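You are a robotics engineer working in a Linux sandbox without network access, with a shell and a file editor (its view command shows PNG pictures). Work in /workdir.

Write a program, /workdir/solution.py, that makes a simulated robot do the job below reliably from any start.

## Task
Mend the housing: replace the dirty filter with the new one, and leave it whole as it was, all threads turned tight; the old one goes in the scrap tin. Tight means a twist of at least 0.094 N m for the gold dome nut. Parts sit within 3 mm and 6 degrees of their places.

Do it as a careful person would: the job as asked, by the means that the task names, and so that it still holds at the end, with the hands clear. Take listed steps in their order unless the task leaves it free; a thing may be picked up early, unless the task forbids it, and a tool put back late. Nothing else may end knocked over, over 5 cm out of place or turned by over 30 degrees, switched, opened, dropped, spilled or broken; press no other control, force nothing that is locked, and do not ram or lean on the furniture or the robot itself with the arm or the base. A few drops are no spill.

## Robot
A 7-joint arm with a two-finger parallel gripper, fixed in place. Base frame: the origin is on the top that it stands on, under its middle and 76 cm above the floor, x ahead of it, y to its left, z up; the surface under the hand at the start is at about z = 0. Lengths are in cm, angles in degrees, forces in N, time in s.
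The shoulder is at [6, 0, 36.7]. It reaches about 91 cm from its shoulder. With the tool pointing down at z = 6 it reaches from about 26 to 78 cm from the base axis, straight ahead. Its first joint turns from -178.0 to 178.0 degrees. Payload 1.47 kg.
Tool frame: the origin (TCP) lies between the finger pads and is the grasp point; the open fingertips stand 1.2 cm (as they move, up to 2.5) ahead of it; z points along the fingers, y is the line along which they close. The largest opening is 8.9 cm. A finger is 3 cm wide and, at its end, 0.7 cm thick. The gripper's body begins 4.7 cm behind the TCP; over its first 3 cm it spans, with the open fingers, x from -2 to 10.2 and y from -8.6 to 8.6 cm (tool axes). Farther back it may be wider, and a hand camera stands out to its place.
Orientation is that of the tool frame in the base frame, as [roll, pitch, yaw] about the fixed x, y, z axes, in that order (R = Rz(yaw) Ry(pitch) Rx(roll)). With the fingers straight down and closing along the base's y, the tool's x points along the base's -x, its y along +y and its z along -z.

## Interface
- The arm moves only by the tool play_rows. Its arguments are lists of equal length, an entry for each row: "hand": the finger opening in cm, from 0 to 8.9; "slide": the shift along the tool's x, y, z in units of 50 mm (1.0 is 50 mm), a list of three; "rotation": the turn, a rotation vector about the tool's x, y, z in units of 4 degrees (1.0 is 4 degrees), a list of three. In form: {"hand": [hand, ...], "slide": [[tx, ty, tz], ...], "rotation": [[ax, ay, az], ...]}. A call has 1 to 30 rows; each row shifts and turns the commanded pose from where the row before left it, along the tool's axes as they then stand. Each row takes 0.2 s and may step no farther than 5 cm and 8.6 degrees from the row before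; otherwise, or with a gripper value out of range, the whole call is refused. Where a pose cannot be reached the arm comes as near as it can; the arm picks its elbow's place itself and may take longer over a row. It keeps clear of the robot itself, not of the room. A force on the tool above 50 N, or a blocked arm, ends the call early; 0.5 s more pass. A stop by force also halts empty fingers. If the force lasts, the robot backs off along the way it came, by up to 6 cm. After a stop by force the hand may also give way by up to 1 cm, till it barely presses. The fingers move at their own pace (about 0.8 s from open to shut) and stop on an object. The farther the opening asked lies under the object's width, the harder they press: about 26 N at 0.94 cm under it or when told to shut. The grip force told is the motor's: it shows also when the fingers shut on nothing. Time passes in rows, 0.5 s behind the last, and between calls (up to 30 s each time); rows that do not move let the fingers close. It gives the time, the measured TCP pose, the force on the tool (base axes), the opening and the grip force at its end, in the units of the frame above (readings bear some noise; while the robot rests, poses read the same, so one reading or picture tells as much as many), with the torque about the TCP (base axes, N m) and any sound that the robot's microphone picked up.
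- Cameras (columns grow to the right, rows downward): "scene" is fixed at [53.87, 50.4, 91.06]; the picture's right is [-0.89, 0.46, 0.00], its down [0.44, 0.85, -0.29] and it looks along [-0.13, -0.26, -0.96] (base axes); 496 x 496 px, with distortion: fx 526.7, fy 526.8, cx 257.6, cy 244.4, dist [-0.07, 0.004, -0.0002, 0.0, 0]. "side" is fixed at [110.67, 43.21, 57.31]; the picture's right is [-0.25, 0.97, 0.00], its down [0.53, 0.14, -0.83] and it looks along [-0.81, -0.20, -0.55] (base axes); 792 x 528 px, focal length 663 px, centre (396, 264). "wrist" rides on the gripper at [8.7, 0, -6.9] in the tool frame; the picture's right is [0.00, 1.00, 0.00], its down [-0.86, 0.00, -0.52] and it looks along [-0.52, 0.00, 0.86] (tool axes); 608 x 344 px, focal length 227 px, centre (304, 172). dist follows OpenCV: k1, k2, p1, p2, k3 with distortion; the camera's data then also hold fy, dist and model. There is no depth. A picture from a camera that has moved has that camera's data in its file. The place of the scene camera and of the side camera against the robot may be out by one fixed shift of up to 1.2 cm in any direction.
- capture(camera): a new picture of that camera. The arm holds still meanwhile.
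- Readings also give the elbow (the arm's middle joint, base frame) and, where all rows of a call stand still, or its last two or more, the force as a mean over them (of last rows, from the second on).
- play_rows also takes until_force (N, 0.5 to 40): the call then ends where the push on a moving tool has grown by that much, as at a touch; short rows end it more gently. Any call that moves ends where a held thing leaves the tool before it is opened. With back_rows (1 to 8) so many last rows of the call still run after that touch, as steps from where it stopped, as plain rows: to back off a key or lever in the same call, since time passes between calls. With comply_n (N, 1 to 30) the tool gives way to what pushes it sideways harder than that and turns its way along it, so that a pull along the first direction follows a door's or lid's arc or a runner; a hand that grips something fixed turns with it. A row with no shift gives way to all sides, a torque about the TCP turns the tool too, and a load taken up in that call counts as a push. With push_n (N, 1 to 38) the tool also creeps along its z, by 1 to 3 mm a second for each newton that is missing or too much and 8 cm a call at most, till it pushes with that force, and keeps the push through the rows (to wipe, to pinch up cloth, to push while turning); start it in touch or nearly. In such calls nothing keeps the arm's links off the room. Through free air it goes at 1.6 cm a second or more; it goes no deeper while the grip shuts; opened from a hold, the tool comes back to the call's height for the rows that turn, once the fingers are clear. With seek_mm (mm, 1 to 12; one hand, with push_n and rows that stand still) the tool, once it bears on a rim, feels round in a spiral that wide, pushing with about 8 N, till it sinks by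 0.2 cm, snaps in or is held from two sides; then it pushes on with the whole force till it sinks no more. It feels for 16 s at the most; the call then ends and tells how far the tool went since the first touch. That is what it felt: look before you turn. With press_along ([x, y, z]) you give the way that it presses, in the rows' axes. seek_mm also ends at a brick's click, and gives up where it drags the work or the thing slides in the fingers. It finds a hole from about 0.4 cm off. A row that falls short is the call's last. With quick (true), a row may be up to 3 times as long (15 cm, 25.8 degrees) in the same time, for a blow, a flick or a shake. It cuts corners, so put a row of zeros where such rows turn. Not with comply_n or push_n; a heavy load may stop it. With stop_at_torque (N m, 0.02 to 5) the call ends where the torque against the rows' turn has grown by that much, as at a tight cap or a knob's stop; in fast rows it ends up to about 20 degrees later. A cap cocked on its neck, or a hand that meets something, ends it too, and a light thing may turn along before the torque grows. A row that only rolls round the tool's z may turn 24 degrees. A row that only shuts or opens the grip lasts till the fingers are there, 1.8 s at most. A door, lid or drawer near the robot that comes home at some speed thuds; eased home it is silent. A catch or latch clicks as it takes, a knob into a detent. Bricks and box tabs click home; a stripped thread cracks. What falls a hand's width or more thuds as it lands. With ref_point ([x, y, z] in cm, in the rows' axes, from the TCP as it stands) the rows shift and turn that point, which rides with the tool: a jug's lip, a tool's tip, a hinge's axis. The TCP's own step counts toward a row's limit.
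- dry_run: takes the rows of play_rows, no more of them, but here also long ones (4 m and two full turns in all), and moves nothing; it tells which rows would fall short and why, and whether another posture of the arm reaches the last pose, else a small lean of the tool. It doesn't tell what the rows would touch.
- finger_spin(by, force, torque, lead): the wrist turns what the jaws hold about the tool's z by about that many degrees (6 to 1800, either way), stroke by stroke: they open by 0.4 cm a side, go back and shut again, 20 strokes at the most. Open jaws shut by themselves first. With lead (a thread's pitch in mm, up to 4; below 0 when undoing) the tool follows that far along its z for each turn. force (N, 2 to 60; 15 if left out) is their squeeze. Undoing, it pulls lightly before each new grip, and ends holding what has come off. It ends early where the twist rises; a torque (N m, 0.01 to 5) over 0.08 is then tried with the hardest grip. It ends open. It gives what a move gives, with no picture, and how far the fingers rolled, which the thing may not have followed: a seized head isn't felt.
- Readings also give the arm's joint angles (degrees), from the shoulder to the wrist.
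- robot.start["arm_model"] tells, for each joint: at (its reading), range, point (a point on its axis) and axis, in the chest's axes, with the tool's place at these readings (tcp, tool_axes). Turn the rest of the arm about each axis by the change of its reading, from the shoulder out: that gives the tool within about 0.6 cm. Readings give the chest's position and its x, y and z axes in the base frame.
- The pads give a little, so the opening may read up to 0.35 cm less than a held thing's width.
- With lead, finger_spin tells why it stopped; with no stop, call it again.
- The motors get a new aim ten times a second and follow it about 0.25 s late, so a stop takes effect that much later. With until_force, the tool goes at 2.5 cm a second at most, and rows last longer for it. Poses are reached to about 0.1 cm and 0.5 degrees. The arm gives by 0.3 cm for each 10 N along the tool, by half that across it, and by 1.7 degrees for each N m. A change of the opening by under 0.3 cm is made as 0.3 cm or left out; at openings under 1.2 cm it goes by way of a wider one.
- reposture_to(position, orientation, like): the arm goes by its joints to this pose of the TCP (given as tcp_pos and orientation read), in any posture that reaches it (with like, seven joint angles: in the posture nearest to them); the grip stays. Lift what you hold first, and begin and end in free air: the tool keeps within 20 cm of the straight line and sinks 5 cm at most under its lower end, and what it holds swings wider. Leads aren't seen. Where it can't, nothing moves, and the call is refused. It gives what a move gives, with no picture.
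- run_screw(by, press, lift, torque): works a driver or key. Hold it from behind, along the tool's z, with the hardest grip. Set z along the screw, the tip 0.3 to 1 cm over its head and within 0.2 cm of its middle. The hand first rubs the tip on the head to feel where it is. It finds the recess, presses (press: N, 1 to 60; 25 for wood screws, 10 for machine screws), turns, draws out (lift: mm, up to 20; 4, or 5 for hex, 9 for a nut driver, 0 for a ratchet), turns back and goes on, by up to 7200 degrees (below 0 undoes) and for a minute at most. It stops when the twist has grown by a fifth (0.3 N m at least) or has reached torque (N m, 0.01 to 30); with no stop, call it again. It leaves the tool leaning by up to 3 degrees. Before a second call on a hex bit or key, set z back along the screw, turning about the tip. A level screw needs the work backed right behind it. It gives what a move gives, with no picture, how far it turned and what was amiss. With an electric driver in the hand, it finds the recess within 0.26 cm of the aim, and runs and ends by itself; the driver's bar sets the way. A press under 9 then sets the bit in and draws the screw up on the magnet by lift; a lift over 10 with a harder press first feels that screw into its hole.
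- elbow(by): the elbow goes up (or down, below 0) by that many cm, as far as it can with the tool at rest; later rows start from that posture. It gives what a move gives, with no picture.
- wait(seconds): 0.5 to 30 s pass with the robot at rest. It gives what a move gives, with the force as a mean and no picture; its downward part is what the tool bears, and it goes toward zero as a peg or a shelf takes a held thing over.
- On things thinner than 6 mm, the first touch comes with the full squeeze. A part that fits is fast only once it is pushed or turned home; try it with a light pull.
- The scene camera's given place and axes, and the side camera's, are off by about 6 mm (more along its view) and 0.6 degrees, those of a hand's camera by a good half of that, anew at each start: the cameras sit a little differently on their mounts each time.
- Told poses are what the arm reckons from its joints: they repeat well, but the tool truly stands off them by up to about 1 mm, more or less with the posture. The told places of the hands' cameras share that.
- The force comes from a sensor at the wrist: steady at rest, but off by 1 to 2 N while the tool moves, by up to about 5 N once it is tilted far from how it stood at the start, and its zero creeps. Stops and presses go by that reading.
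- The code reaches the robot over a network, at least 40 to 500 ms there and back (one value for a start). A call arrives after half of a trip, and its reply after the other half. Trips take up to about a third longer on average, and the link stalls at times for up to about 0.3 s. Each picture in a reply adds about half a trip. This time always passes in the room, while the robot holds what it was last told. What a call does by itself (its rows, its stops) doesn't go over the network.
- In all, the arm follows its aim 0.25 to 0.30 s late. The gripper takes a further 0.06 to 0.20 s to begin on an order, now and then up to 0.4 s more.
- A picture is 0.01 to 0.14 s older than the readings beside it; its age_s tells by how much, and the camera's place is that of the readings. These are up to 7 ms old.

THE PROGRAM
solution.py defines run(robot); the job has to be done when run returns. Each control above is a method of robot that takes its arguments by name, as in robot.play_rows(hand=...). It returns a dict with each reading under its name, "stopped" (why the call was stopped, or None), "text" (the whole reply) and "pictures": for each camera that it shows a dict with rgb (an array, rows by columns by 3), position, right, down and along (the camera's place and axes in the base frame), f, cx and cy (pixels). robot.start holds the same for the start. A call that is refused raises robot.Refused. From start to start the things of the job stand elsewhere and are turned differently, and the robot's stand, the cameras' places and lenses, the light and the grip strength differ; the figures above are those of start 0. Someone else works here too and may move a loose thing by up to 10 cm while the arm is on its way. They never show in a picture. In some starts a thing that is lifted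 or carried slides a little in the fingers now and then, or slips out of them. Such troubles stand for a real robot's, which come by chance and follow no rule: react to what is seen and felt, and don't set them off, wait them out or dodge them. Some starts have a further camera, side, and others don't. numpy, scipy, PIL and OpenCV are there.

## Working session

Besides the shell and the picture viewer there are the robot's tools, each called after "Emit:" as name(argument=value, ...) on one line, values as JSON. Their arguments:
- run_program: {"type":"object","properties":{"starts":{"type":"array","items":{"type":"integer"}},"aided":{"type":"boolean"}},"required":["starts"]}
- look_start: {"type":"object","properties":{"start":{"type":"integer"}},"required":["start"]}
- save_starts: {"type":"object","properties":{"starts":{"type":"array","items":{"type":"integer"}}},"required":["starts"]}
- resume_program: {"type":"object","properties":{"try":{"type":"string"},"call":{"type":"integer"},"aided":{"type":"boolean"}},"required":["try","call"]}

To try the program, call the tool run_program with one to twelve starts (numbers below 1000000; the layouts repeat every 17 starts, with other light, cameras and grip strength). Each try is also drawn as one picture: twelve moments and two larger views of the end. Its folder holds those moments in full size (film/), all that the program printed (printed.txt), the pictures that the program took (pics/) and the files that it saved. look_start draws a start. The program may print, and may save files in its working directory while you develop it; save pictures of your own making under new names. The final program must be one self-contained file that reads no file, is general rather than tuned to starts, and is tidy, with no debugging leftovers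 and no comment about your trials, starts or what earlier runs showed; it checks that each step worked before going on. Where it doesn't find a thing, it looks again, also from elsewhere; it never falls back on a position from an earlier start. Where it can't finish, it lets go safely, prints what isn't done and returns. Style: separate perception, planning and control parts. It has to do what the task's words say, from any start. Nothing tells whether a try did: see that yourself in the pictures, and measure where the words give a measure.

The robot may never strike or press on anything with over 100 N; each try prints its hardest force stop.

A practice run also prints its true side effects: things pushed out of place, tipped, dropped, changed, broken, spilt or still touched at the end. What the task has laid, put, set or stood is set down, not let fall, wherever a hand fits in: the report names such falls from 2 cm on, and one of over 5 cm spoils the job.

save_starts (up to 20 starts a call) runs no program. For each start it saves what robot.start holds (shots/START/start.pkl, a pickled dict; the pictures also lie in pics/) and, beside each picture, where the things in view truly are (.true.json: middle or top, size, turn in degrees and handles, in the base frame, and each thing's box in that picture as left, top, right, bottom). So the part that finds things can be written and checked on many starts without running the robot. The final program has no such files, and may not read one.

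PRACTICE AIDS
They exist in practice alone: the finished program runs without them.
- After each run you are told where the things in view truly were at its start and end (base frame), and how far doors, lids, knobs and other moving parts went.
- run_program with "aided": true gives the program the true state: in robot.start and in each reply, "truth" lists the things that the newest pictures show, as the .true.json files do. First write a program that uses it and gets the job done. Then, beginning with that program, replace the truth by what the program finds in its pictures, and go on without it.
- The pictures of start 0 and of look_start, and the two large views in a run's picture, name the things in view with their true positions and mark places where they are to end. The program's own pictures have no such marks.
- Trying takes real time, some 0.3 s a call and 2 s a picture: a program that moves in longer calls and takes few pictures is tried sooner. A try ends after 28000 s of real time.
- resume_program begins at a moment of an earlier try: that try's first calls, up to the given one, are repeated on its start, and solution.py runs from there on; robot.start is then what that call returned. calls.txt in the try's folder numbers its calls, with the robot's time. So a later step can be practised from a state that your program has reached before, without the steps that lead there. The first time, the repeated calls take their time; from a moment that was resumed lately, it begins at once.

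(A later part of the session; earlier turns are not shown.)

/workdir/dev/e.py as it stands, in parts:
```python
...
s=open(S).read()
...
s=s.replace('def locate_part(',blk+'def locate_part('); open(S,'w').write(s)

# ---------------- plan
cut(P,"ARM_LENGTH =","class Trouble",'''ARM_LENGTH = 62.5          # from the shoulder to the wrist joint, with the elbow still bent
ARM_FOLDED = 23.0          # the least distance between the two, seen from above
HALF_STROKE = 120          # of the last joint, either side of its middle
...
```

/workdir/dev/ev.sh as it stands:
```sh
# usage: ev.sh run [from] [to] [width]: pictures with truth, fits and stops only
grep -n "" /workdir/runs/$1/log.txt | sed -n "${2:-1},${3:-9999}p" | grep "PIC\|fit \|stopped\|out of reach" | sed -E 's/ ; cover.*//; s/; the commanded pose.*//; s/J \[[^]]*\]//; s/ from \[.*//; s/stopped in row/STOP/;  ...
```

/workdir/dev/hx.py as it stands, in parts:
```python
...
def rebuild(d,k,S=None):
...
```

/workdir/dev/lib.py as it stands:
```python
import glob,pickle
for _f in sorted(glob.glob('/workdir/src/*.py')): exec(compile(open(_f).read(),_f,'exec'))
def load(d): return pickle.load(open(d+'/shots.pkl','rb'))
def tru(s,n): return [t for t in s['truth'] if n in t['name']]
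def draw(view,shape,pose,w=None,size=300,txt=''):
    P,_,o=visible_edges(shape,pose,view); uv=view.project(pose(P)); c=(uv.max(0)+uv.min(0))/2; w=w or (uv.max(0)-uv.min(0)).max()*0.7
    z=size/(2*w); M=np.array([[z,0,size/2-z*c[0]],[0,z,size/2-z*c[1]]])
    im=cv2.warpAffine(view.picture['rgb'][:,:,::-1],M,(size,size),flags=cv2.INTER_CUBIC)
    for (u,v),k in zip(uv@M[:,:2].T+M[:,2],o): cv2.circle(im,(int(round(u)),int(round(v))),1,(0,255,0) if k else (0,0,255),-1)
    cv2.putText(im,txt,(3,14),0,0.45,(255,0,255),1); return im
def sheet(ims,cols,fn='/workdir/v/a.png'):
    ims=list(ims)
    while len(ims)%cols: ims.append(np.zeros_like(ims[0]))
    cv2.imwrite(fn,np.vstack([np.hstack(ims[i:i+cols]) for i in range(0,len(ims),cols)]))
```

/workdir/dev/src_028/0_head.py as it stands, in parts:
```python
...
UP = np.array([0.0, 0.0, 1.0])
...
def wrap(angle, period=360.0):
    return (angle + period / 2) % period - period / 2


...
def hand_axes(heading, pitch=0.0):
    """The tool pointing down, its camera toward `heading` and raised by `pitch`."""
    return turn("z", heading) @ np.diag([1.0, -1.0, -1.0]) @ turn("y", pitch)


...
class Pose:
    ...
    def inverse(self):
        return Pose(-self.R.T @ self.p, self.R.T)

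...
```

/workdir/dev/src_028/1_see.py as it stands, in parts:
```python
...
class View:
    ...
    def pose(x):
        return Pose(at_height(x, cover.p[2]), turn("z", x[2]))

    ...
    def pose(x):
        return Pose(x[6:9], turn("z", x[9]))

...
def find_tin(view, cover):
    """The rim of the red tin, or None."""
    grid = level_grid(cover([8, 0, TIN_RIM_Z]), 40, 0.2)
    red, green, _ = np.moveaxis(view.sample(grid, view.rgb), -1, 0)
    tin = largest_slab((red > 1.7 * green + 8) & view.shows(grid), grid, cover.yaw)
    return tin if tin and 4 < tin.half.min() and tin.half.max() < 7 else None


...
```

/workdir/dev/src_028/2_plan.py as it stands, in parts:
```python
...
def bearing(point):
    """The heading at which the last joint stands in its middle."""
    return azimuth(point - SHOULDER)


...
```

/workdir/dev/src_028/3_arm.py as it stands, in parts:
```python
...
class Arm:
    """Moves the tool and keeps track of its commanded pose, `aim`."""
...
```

```bash
cd /workdir && grep -n "INJ" runs/029_start174/log.txt; N=$(grep -n "INJ fasten" runs/029_start174/log.txt | cut -d: -f1); tail -n +$N runs/029_start174/log.txt | grep "approach" | sed -E 's/ T -?0\.[0-9]+//; s/; the commanded.*//; s/: the force.*//' | awk '{$3="";print}' | cut -c1-170 | head -12; tail -n +$N runs/029_start174/log.txt | grep "PIC" | head -3 | cut -c1-250;  tail -n +$N runs/029_start174/log.txt | grep "fit nut 2" | sort -k4 -r | head -2; ls runs/029_start174/pics | tail -3; ls runs/029_start174/film
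```

```text
243:INJ remove nut
351:INJ fit new filter
512:INJ fasten nut
391 play  715.5 [44.51, 7.18, 6.67] [-180.0, -0.3, 97.5] F [0.5, 0.1, -0.5] w 2.58 g0 J [6, 20, 4, 144, -4, 15, -84]
393 play  718.4 [44.56, 7.2, 3.75] [-180.0, -0.3, 97.6] F [0.8, 0.9, 0.3] w 2.58 g0 J [7, 26, 3, 143, -5, 11, -84] stopped in row 7
413 play  754.9 [44.57, 7.24, 6.64] [180.0, -0.3, 95.3] F [0.5, 0.4, -0.7] w 2.55 g0 J [9, 20, 1, 144, -1, 15, -84]
415 play  757.8 [44.63, 7.28, 3.73] [180.0, -0.3, 95.3] F [-0.1, -0.1, -0.1] w 2.55 g0 J [9, 26, 1, 143, -1, 11, -84] stopped in row 6
435 play  802.5 [44.07, 10.04, 5.28] [-180.0, -29.8, -82.2] F [-0.3, -0.8, -0.6] w 2.58 g0 J [-16, 38, 42, 130, -70, 59, 163]
439 play  807.3 [44.18, 9.41, 4.09] [-180.0, -29.9, -82.3] F [-0.4, -1.3, 0.3] w 2.58 g0 J [-15, 40, 40, 129, -72, 58, 164] stopped in row 3
459 play  848.2 [44.57, 7.33, 6.64] [-180.0, -0.3, 95.2] F [0.0, 0.0, -0.3] w 2.58 g0 J [14, 20, -2, 144, 4, 15, -88]
461 play  851.1 [44.58, 7.32, 3.74] [-180.0, -0.3, 95.3] F [-0.2, 0.7, 0.5] w 2.58 g0 J [12, 26, -1, 143, 4, 11, -88] stopped in row 7
481 play  893.5 [44.38, 9.42, 5.81] [179.7, -30.1, -85.7] F [-0.2, -0.8, -0.2] w 2.55 g0 J [-7, 34, 32, 129, -62, 54, 160]
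483 play  896.0 [44.37, 8.42, 4.11] [179.8, -30.0, -85.7] F [-1.4, -0.9, 1.3] w 2.51 g0 J [-8, 36, 32, 129, -66, 53, 162] stopped in row 5
503 play  937.3 [44.95, 7.16, 6.73] [-179.9, -0.3, 65.6] F [-0.2, 0.2, -0.3] w 2.55 g0 J [16, 21, -4, 144, 7, 16, -60]
505 play  940.3 [44.93, 7.31, 3.75] [-179.8, -0.4, 65.6] F [0.4, 1.3, -0.2] w 2.55 g0 J [14, 27, -2, 142, 8, 11, -61] stopped in row 7
378 PIC 38 fasten>transfer>recover>check_bench>look new [41.2, 18.9, 5.0] y-148 t0 ; cap [41.3, 18.9, 6.6] y180 t0 ; nut [44.5, 6.5, 0.8] y63 t0 ; nut [29.7, 21.1, 2.0] y-30 t0 ; dir [63.9, 23.9, 3.6] y-180 t0 ; cover [47.5, 19.0, 4.9] y-180 t0
382 PIC 39 ransfer>recover>find>close_look>look_at>look new [41.2, 18.9, 5.0] y-148 t0 ; cap [41.3, 18.9, 6.6] y180 t0 ; nut [44.5, 6.5, 0.8] y63 t0 ; nut [29.7, 21.1, 2.0] y-30 t0 ; dir [63.9, 23.9, 3.6] y-180 t0 ; cover [47.5, 19.0, 4.9] y-180 t0
384 PIC 40 ransfer>recover>find>close_look>look_at>look new [41.2, 18.9, 5.0] y-148 t0 ; cap [41.3, 18.9, 6.6] y180 t0 ; nut [44.5, 6.5, 0.8] y63 t0 ; nut [29.7, 21.1, 2.0] y-30 t0 ; cover [47.5, 19.0, 4.9] y-180 t0
   fit nut 2 0.64 [44.58  6.39  0.62] y 44.6 t 0.9 from [44.58  6.41  0.77]
   fit nut 2 0.63 [44.61  6.43  0.77] y 33.3 t 0.0 from [44.59  6.4   0.77]
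647_wrist.png
650_wrist.json
650_wrist.png
00_0s.png
01_37s.png
02_84s.png
03_119s.png
04_170s.png
05_270s.png
06_377s.png
07_578s.png
08_679s.png
09_796s.png
10_984s.png
11_1133s.png
```

```bash
cd /workdir && python3 - <<'EOF'
exec(open('/workdir/dev/hx.py').read())
S=load('runs/029_start174')
ims=[S[k]['pictures']['wrist']['rgb'][:,:,::-1] for k in (39,40)]
f=cv2.imread('runs/029_start174/film/09_796s.png'); print(f.shape)
top=np.hstack(ims); f=cv2.resize(f,(1216,int(f.shape[0]*1216/f.shape[1])))
cv2.imwrite('v/a.png',np.vstack([top,f[:600]]))
print([t for t in S[40]['truth'] if 'leaflet' in t['name'] or 'stand' in t['name']])
EOF
```

```text
(400, 640, 3)
[{'name': 'filter leaflet', 'centre': [44.0, -4.0, 13.3], 'size': [42.0, 19.3, 26.5], 'yaw': 180.0, 'tilt': 0, 'foot_top_z': [0.0, 26.5]}]
```

View /workdir/v/a.png

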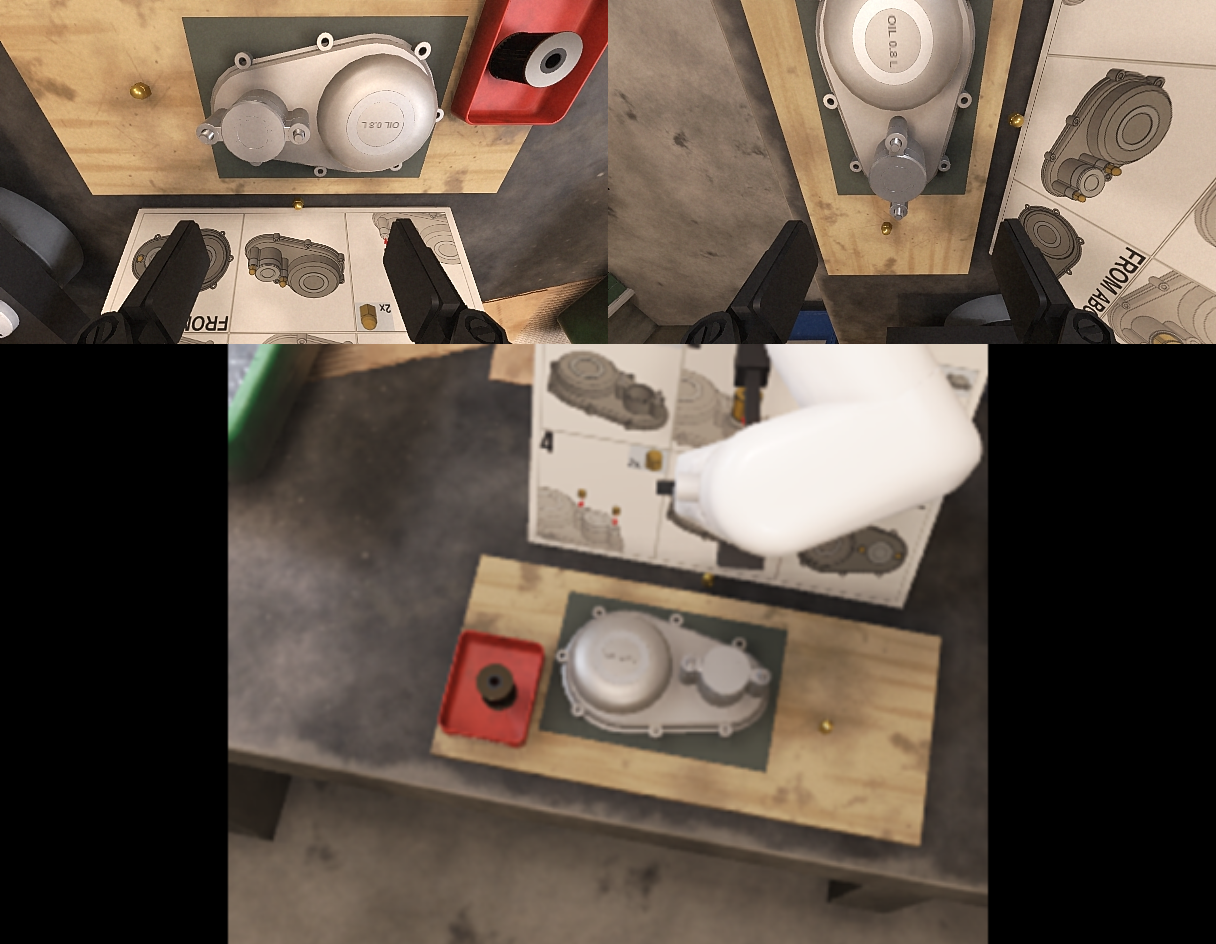

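```bash
cd /workdir && cat src/0_head.py src/1_see.py src/2_plan.py src/3_arm.py > solution.py && cat >> solution.py <<'EOF'
import time
def run(robot):
    arm=Arm(robot)
    def dry(poses):
        rows=[];p=arm.aim
        for q in poses:
            r=p.inverse()@q; rows.append((r.p,Rotation.from_matrix(r.R).as_rotvec(degrees=True))); p=q
        return robot.dry_run(hand=[3.8]*len(rows),slide=[(r[0]/5).tolist() for r in rows],rotation=[(r[1]/4).tolist() for r in rows])
    first=True
    for xy in [(23,22),(27,27),(26,12),(32,14),(32,26),(45,11),(45,28),(58,14)]:
        out=[]
        for h in range(-180,180,30):
            p=np.array([*xy,4.0]); b=bearing(p); hm=(arm.heading+b+wrap(h-b))/2
            t=Pose(p,hand_axes(h,65)); over=Pose(p+6*UP,hand_axes(h))
            r=dry([Pose(over.p,hand_axes(hm)),over,Pose(over.p,t.R),t,t@Pose(-3*UP)])
            if first or (h==-30 and xy==(23,22)): print({k:v for k,v in r.items() if k!='pictures'}); first=False
            tx=r['text']; out.append(f"{wrap(h-b):.0f}:"+('B' if 'body' in tx else 'x' if 'short' in tx else '.'))
        print(xy,' '.join(out))
EOF
grep -n "^28[0-9] \|^ *28[0-9]" runs/029_start178/calls.txt | head -12 | cut -c1-100
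```

```text
280:280 454.1 s play_rows
281:281 455.5 s play_rows
282:282 457.0 s play_rows
283:283 459.4 s play_rows
284:284 460.2 s play_rows
285:285 462.2 s play_rows
286:286 463.6 s play_rows
287:287 464.8 s play_rows
288:288 467.8 s play_rows
289:289 473.6 s play_rows
```

Emit:
resume_program(try="029_start178", call=288)

```text
start 178: the program ran to its end; ended at 473 s after 96 calls; force stops 0; side effects: of new is still touched; picture: runs/030_start178/film.png
truly, at the start (base frame, cm): new filter middle [24.6, 20.3, 3.2], turned 134.0 degrees; filter housing cap middle [41.2, 19.0, 6.6], turned 180.0 degrees; gold dome nut middle [44.8, 19.0, 8.2], turned 180.0 degrees; gold dome nut middle [37.6, 19.0, 8.2], turned 180.0 degrees; scrap top [64.3, 24.0, 1.6], turned 180.0 degrees
truly, at the end (base frame, cm): new filter middle [34.9, 13.2, 8.6], turned 163.0 degrees; filter housing cap middle [30.8, 14.9, 2.0], turned 83.0 degrees; gold dome nut middle [28.0, 25.3, 2.0], turned -26.0 degrees; gold dome nut middle [32.2, 22.8, 2.0], turned 0.0 degrees; dirty filter middle [64.0, 24.1, 3.6], turned 180.0 degrees; scrap top [64.3, 24.0, 1.6], turned 180.0 degrees; filter parts board middle [44.0, 20.0, 0.7], turned 180.0 degrees; engine side cover middle [47.3, 19.0, 4.9], turned 180.0 degrees; filter leaflet middle [44.0, -4.0, 13.3], turned 180.0 degrees; scrap tin middle [64.3, 24.0, 2.7], turned 180.0 degrees; connecting rod middle [43.9, -29.1, 9.1], turned to 0.0 degrees (shut 0.0, open 360.0); crankshaft middle [47.6, -28.2, 12.3], turned 180.0 degrees; main bearing ring middle [47.6, -28.2, 12.6], turned to 0.0 degrees (shut 0.0, open 360.0); flywheel rotor middle [47.6, -28.2, 2.6], turned 180.0 degrees
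truly, parts that move: connecting rod turns from 0 (shut) to 360 (open) degrees: 0 at the start, 0 to 0 on the way, 0 at the end; main bearing ring turns from 0 (shut) to 360 (open) degrees: 0 at the start, 0 to 0 on the way, 0 at the end
{'stopped': None, 'text': 'every row is in reach', 'every row is in reach': ''}
{'stopped': None, 'text': "would fall short: row 4, 5 (row 4: the arm would meet the robot's body; short by 1.3 cm and 0.0 degrees; no clear posture reaches the last pose from here; it does with the tool turned by [-15.0, -26.0, 0.0] degrees about the base axes)", 'would fall short': "row 4, 5 (row 4: the arm would meet the robot's body; short by 1.3 cm and 0.0 degrees; no clear posture reaches the last pose from here; it does with the tool turned by [-15.0, -26.0, 0.0] degrees about the base axes)"}
(23, 22) 128:. 158:. -172:. -142:. -112:. -82:B -52:B -22:B 8:B 38:. 68:. 98:.
(27, 27) 128:. 158:. -172:. -142:. -112:. -82:. -52:. -22:B 8:B 38:. 68:. 98:.
(26, 12) 149:. 179:. -151:. -121:. -91:. -61:B -31:B -1:B 29:B 59:. 89:. 119:.
(32, 14) 152:. -178:. -148:. -118:. -88:. -58:. -28:B 2:x 32:. 62:. 92:. 122:.
(32, 26) 135:. 165:. -165:. -135:. -105:. -75:. -45:. -15:B 15:. 45:. 75:. 105:.
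(45, 11) 164:. -166:. -136:. -106:. -76:. -46:. -16:. 14:. 44:. 74:. 104:. 134:.
(45, 28) 144:x 174:x -156:x -126:. -96:. -66:. -36:. -6:. 24:. 54:. 84:. 114:.
(58, 14) 165:x -165:x -135:x -105:. -75:. -45:. -15:. 15:. 45:. 75:. 105:. 135:x
```

```bash
cd /workdir && for r in 173 176; do grep -B2 -A1 "fit cap 1 0.[012]" runs/029_start$r/log.txt | grep -B1 "fit cap 1 0.[012]" | grep -v "^--" | sed -E 's/ ; nut.*//' | cut -c1-190 | head -8; done; grep -n "scrap>look" runs/029_start177/log.txt | cut -c1-60; python3 - <<'EOF'
exec(open('/workdir/dev/hx.py').read())
d='runs/029_start177'; S=load(d); ks=[k for k,s in enumerate(S) if s['tag'].endswith('scrap>look')]
job,S,V=rebuild(d,ks[0]); print(job.place.tin.pose.p)
for k in ks: t=find_tin(V(k),job.place.cover); print(k,t and (t.pose.p,t.half),S[k]['tcp']['tcp_pos'],S[k]['tcp']['orientation'])
sheet([S[k]['pictures']['wrist']['rgb'][:,:,::-1] for k in ks[:2]],2)
EOF
```

```text
   fit nut 1 0.47 [32.39 18.76  2.  ] y 34.8 t 0.0 from [32.31 18.79  2.  ]
   fit cap 1 0.2 [41.44 18.99  6.61] y 0.5 t 2.0 from [41.4  18.98  6.61]
253 PIC 24 remove>transfer>take>look new [24.7, 17.7, 3.2] y47 t0 ; cap [41.3, 19.0, 6.6] y-180 t0
   fit cap 1 0.23 [41.43 18.99  6.64] y 0.9 t 2.2 from [41.44 18.99  6.64]
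366 PIC 42 fit>transfer>take>look new [41.2, 18.9, 5.0] y7 t0 ; cap [22.6, 23.7, 2.0] y-81 t0
   fit cap 1 0.02 [26.12 19.2   2.  ] y 93.8 t 0.0 from [25.8  19.07  2.  ]
281 PIC 26 fit>transfer>take>look new [41.0, 19.1, 5.0] y177 t0 ; cap [27.1, 17.1, 2.0] y-120 t0
   fit cap 1 0.02 [30.91 25.15  2.  ] y 58.4 t 0.0 from [30.96 25.23  2.  ]
   cover (array([41.17, 19.15,  2.72]), -0.28)
   fit cap 1 0.29 [41.11 19.16  9.89] y 0.4 t 0.4 from [41.13 19.16  9.89]
570:328 PIC 42 discard>transfer>scrap>look new [32.4, 10.4, 
620:354 PIC 46 discard>transfer>scrap>look new [32.4, 10.4, 
626:360 PIC 47 discard>transfer>scrap>look new [32.4, 10.4, 
[63.94994627 24.04932147  4.2       ]
42 None [64.77, 24.09, 8.85] [179.9, 0.1, 0.2]
46 (array([65.23, 23.92,  4.2 ]), array([4.1, 5.3])) [64.03, 24.11, 8.42] [180.0, 0.2, 0.0]
47 (array([64.43, 23.92,  4.2 ]), array([4.7, 5.3])) [63.95, 24.12, 13.67] [-180.0, 0.2, 0.0]
```

View /workdir/v/a.png

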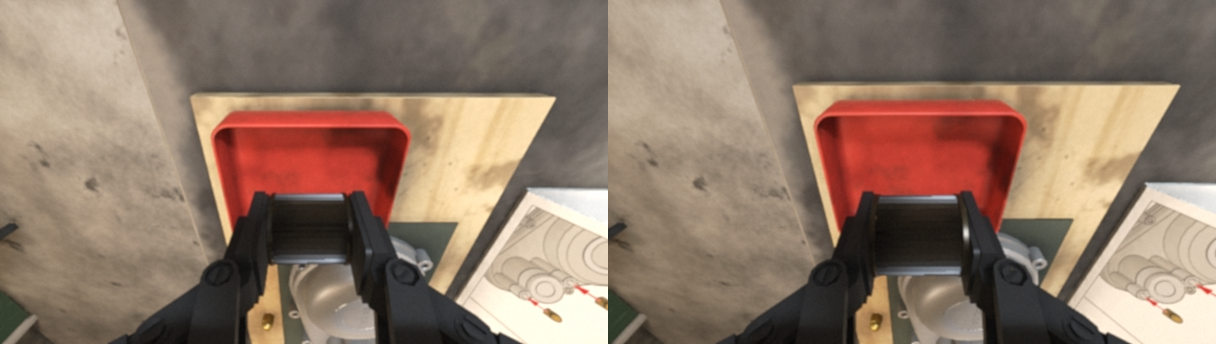

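```bash
cd /workdir && for r in 180 178; do grep -v "^   " runs/029_start$r/log.txt | grep -B4 "passed its limit" | awk '{ if ($2!="PIC") $3=substr($3,length($3)-26); print }' | sed -E 's/ T -?0\.[0-9]+//; s/J \[[^]]*\]//; s/; the commanded.*//; s/ \; cap.*//; s/the force on the tool//; s/out of reach.*/OOR/' | cut -c1-190; done
```

```text
299 play fer>take>travel>move>follow 517.1 [48.74, 5.75, 25.56] [-179.9, 0.3, -68.3] F [0.1, 0.8, 0.0] w 2.89 g0 
300 play fer>take>travel>move>follow 518.8 [48.71, 5.86, 13.5] [179.7, 0.3, -68.2] F [0.1, -0.1, 0.2] w 2.89 g0 
301 play r>take>approach>move>follow 521.2 [48.73, 5.76, 9.84] [179.7, 0.3, -68.2] F [0.1, 0.2, 0.7] w 2.89 g0  stopped in row 5:  changed by as much as was asked
302 play ch_round>settle>move>follow 522.0 [48.93, 5.83, 9.77] [179.4, 0.1, -68.2] F [-7.6, -1.7, 27.4] w 3.07 g6 
303 play d>settle>move>follow>follow 523.1 [49.06, 5.92, 9.83] [178.9, -0.4, -68.3] F [1.7, 1.5, 1.6] w 3.04 g0  stops so far: 1, the hardest at 55 N | stopped in row 1:  passed its limit at
--  
339 play fer>take>travel>move>follow 589.3 [48.42, 5.57, 25.55] [179.7, -0.2, 111.3] F [-0.1, 0.2, 0.0] w 2.89 g0  stops so far: 1, the hardest at 55 N
340 play fer>take>travel>move>follow 590.7 [48.46, 5.62, 13.57] [179.6, -0.2, 111.1] F [0.2, 0.1, 0.0] w 2.89 g0  stops so far: 1, the hardest at 55 N
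341 play r>take>approach>move>follow 593.1 [48.54, 5.66, 9.86] [179.6, -0.2, 111.2] F [0.0, 0.1, 1.0] w 2.89 g0  stops so far: 1, the hardest at 55 N | stopped in row 5:  changed by as much 
342 play ch_round>settle>move>follow 594.0 [48.75, 5.73, 9.79] [-179.9, 0.0, 111.2] F [-8.9, -0.6, 29.0] w 3.07 g6  stops so far: 1, the hardest at 55 N
343 play d>settle>move>follow>follow 595.0 [48.88, 5.88, 9.83] [-179.2, 0.3, 111.1] F [-2.0, 0.9, 5.2] w 2.91 g1  stops so far: 2, the hardest at 57 N | stopped in row 1:  passed its limit a
307 play ecover>withdraw>move>follow 508.4 [22.97, 22.17, 5.74] [179.2, -64.8, -29.0] F [2.5, 0.7, -0.7] w 7.64 g0  OOR
308 play withdraw>move>follow>follow 509.2 [22.97, 22.17, 5.74] [179.2, -64.8, -29.0] F [2.3, 0.6, -1.0] w 7.64 g0  OOR
309 play w>move>follow>follow>follow 509.9 [22.97, 22.17, 5.74] [179.2, -64.8, -29.0] F [2.4, 0.5, -1.0] w 7.64 g0  OOR
310 play ecover>withdraw>set_fingers 511.3 [23.31, 22.21, 5.75] [179.9, -65.0, -29.4] F [9.1, 1.7, -2.5] w 8.63 g0 
311 play ecover>withdraw>move>follow 512.8 [23.32, 22.28, 6.33] [-174.9, -67.5, -32.2] F [9.1, 1.2, -6.0] w 8.63 g0  stops so far: 1, the hardest at 59 N | stopped in row 4:  passed its limi
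```

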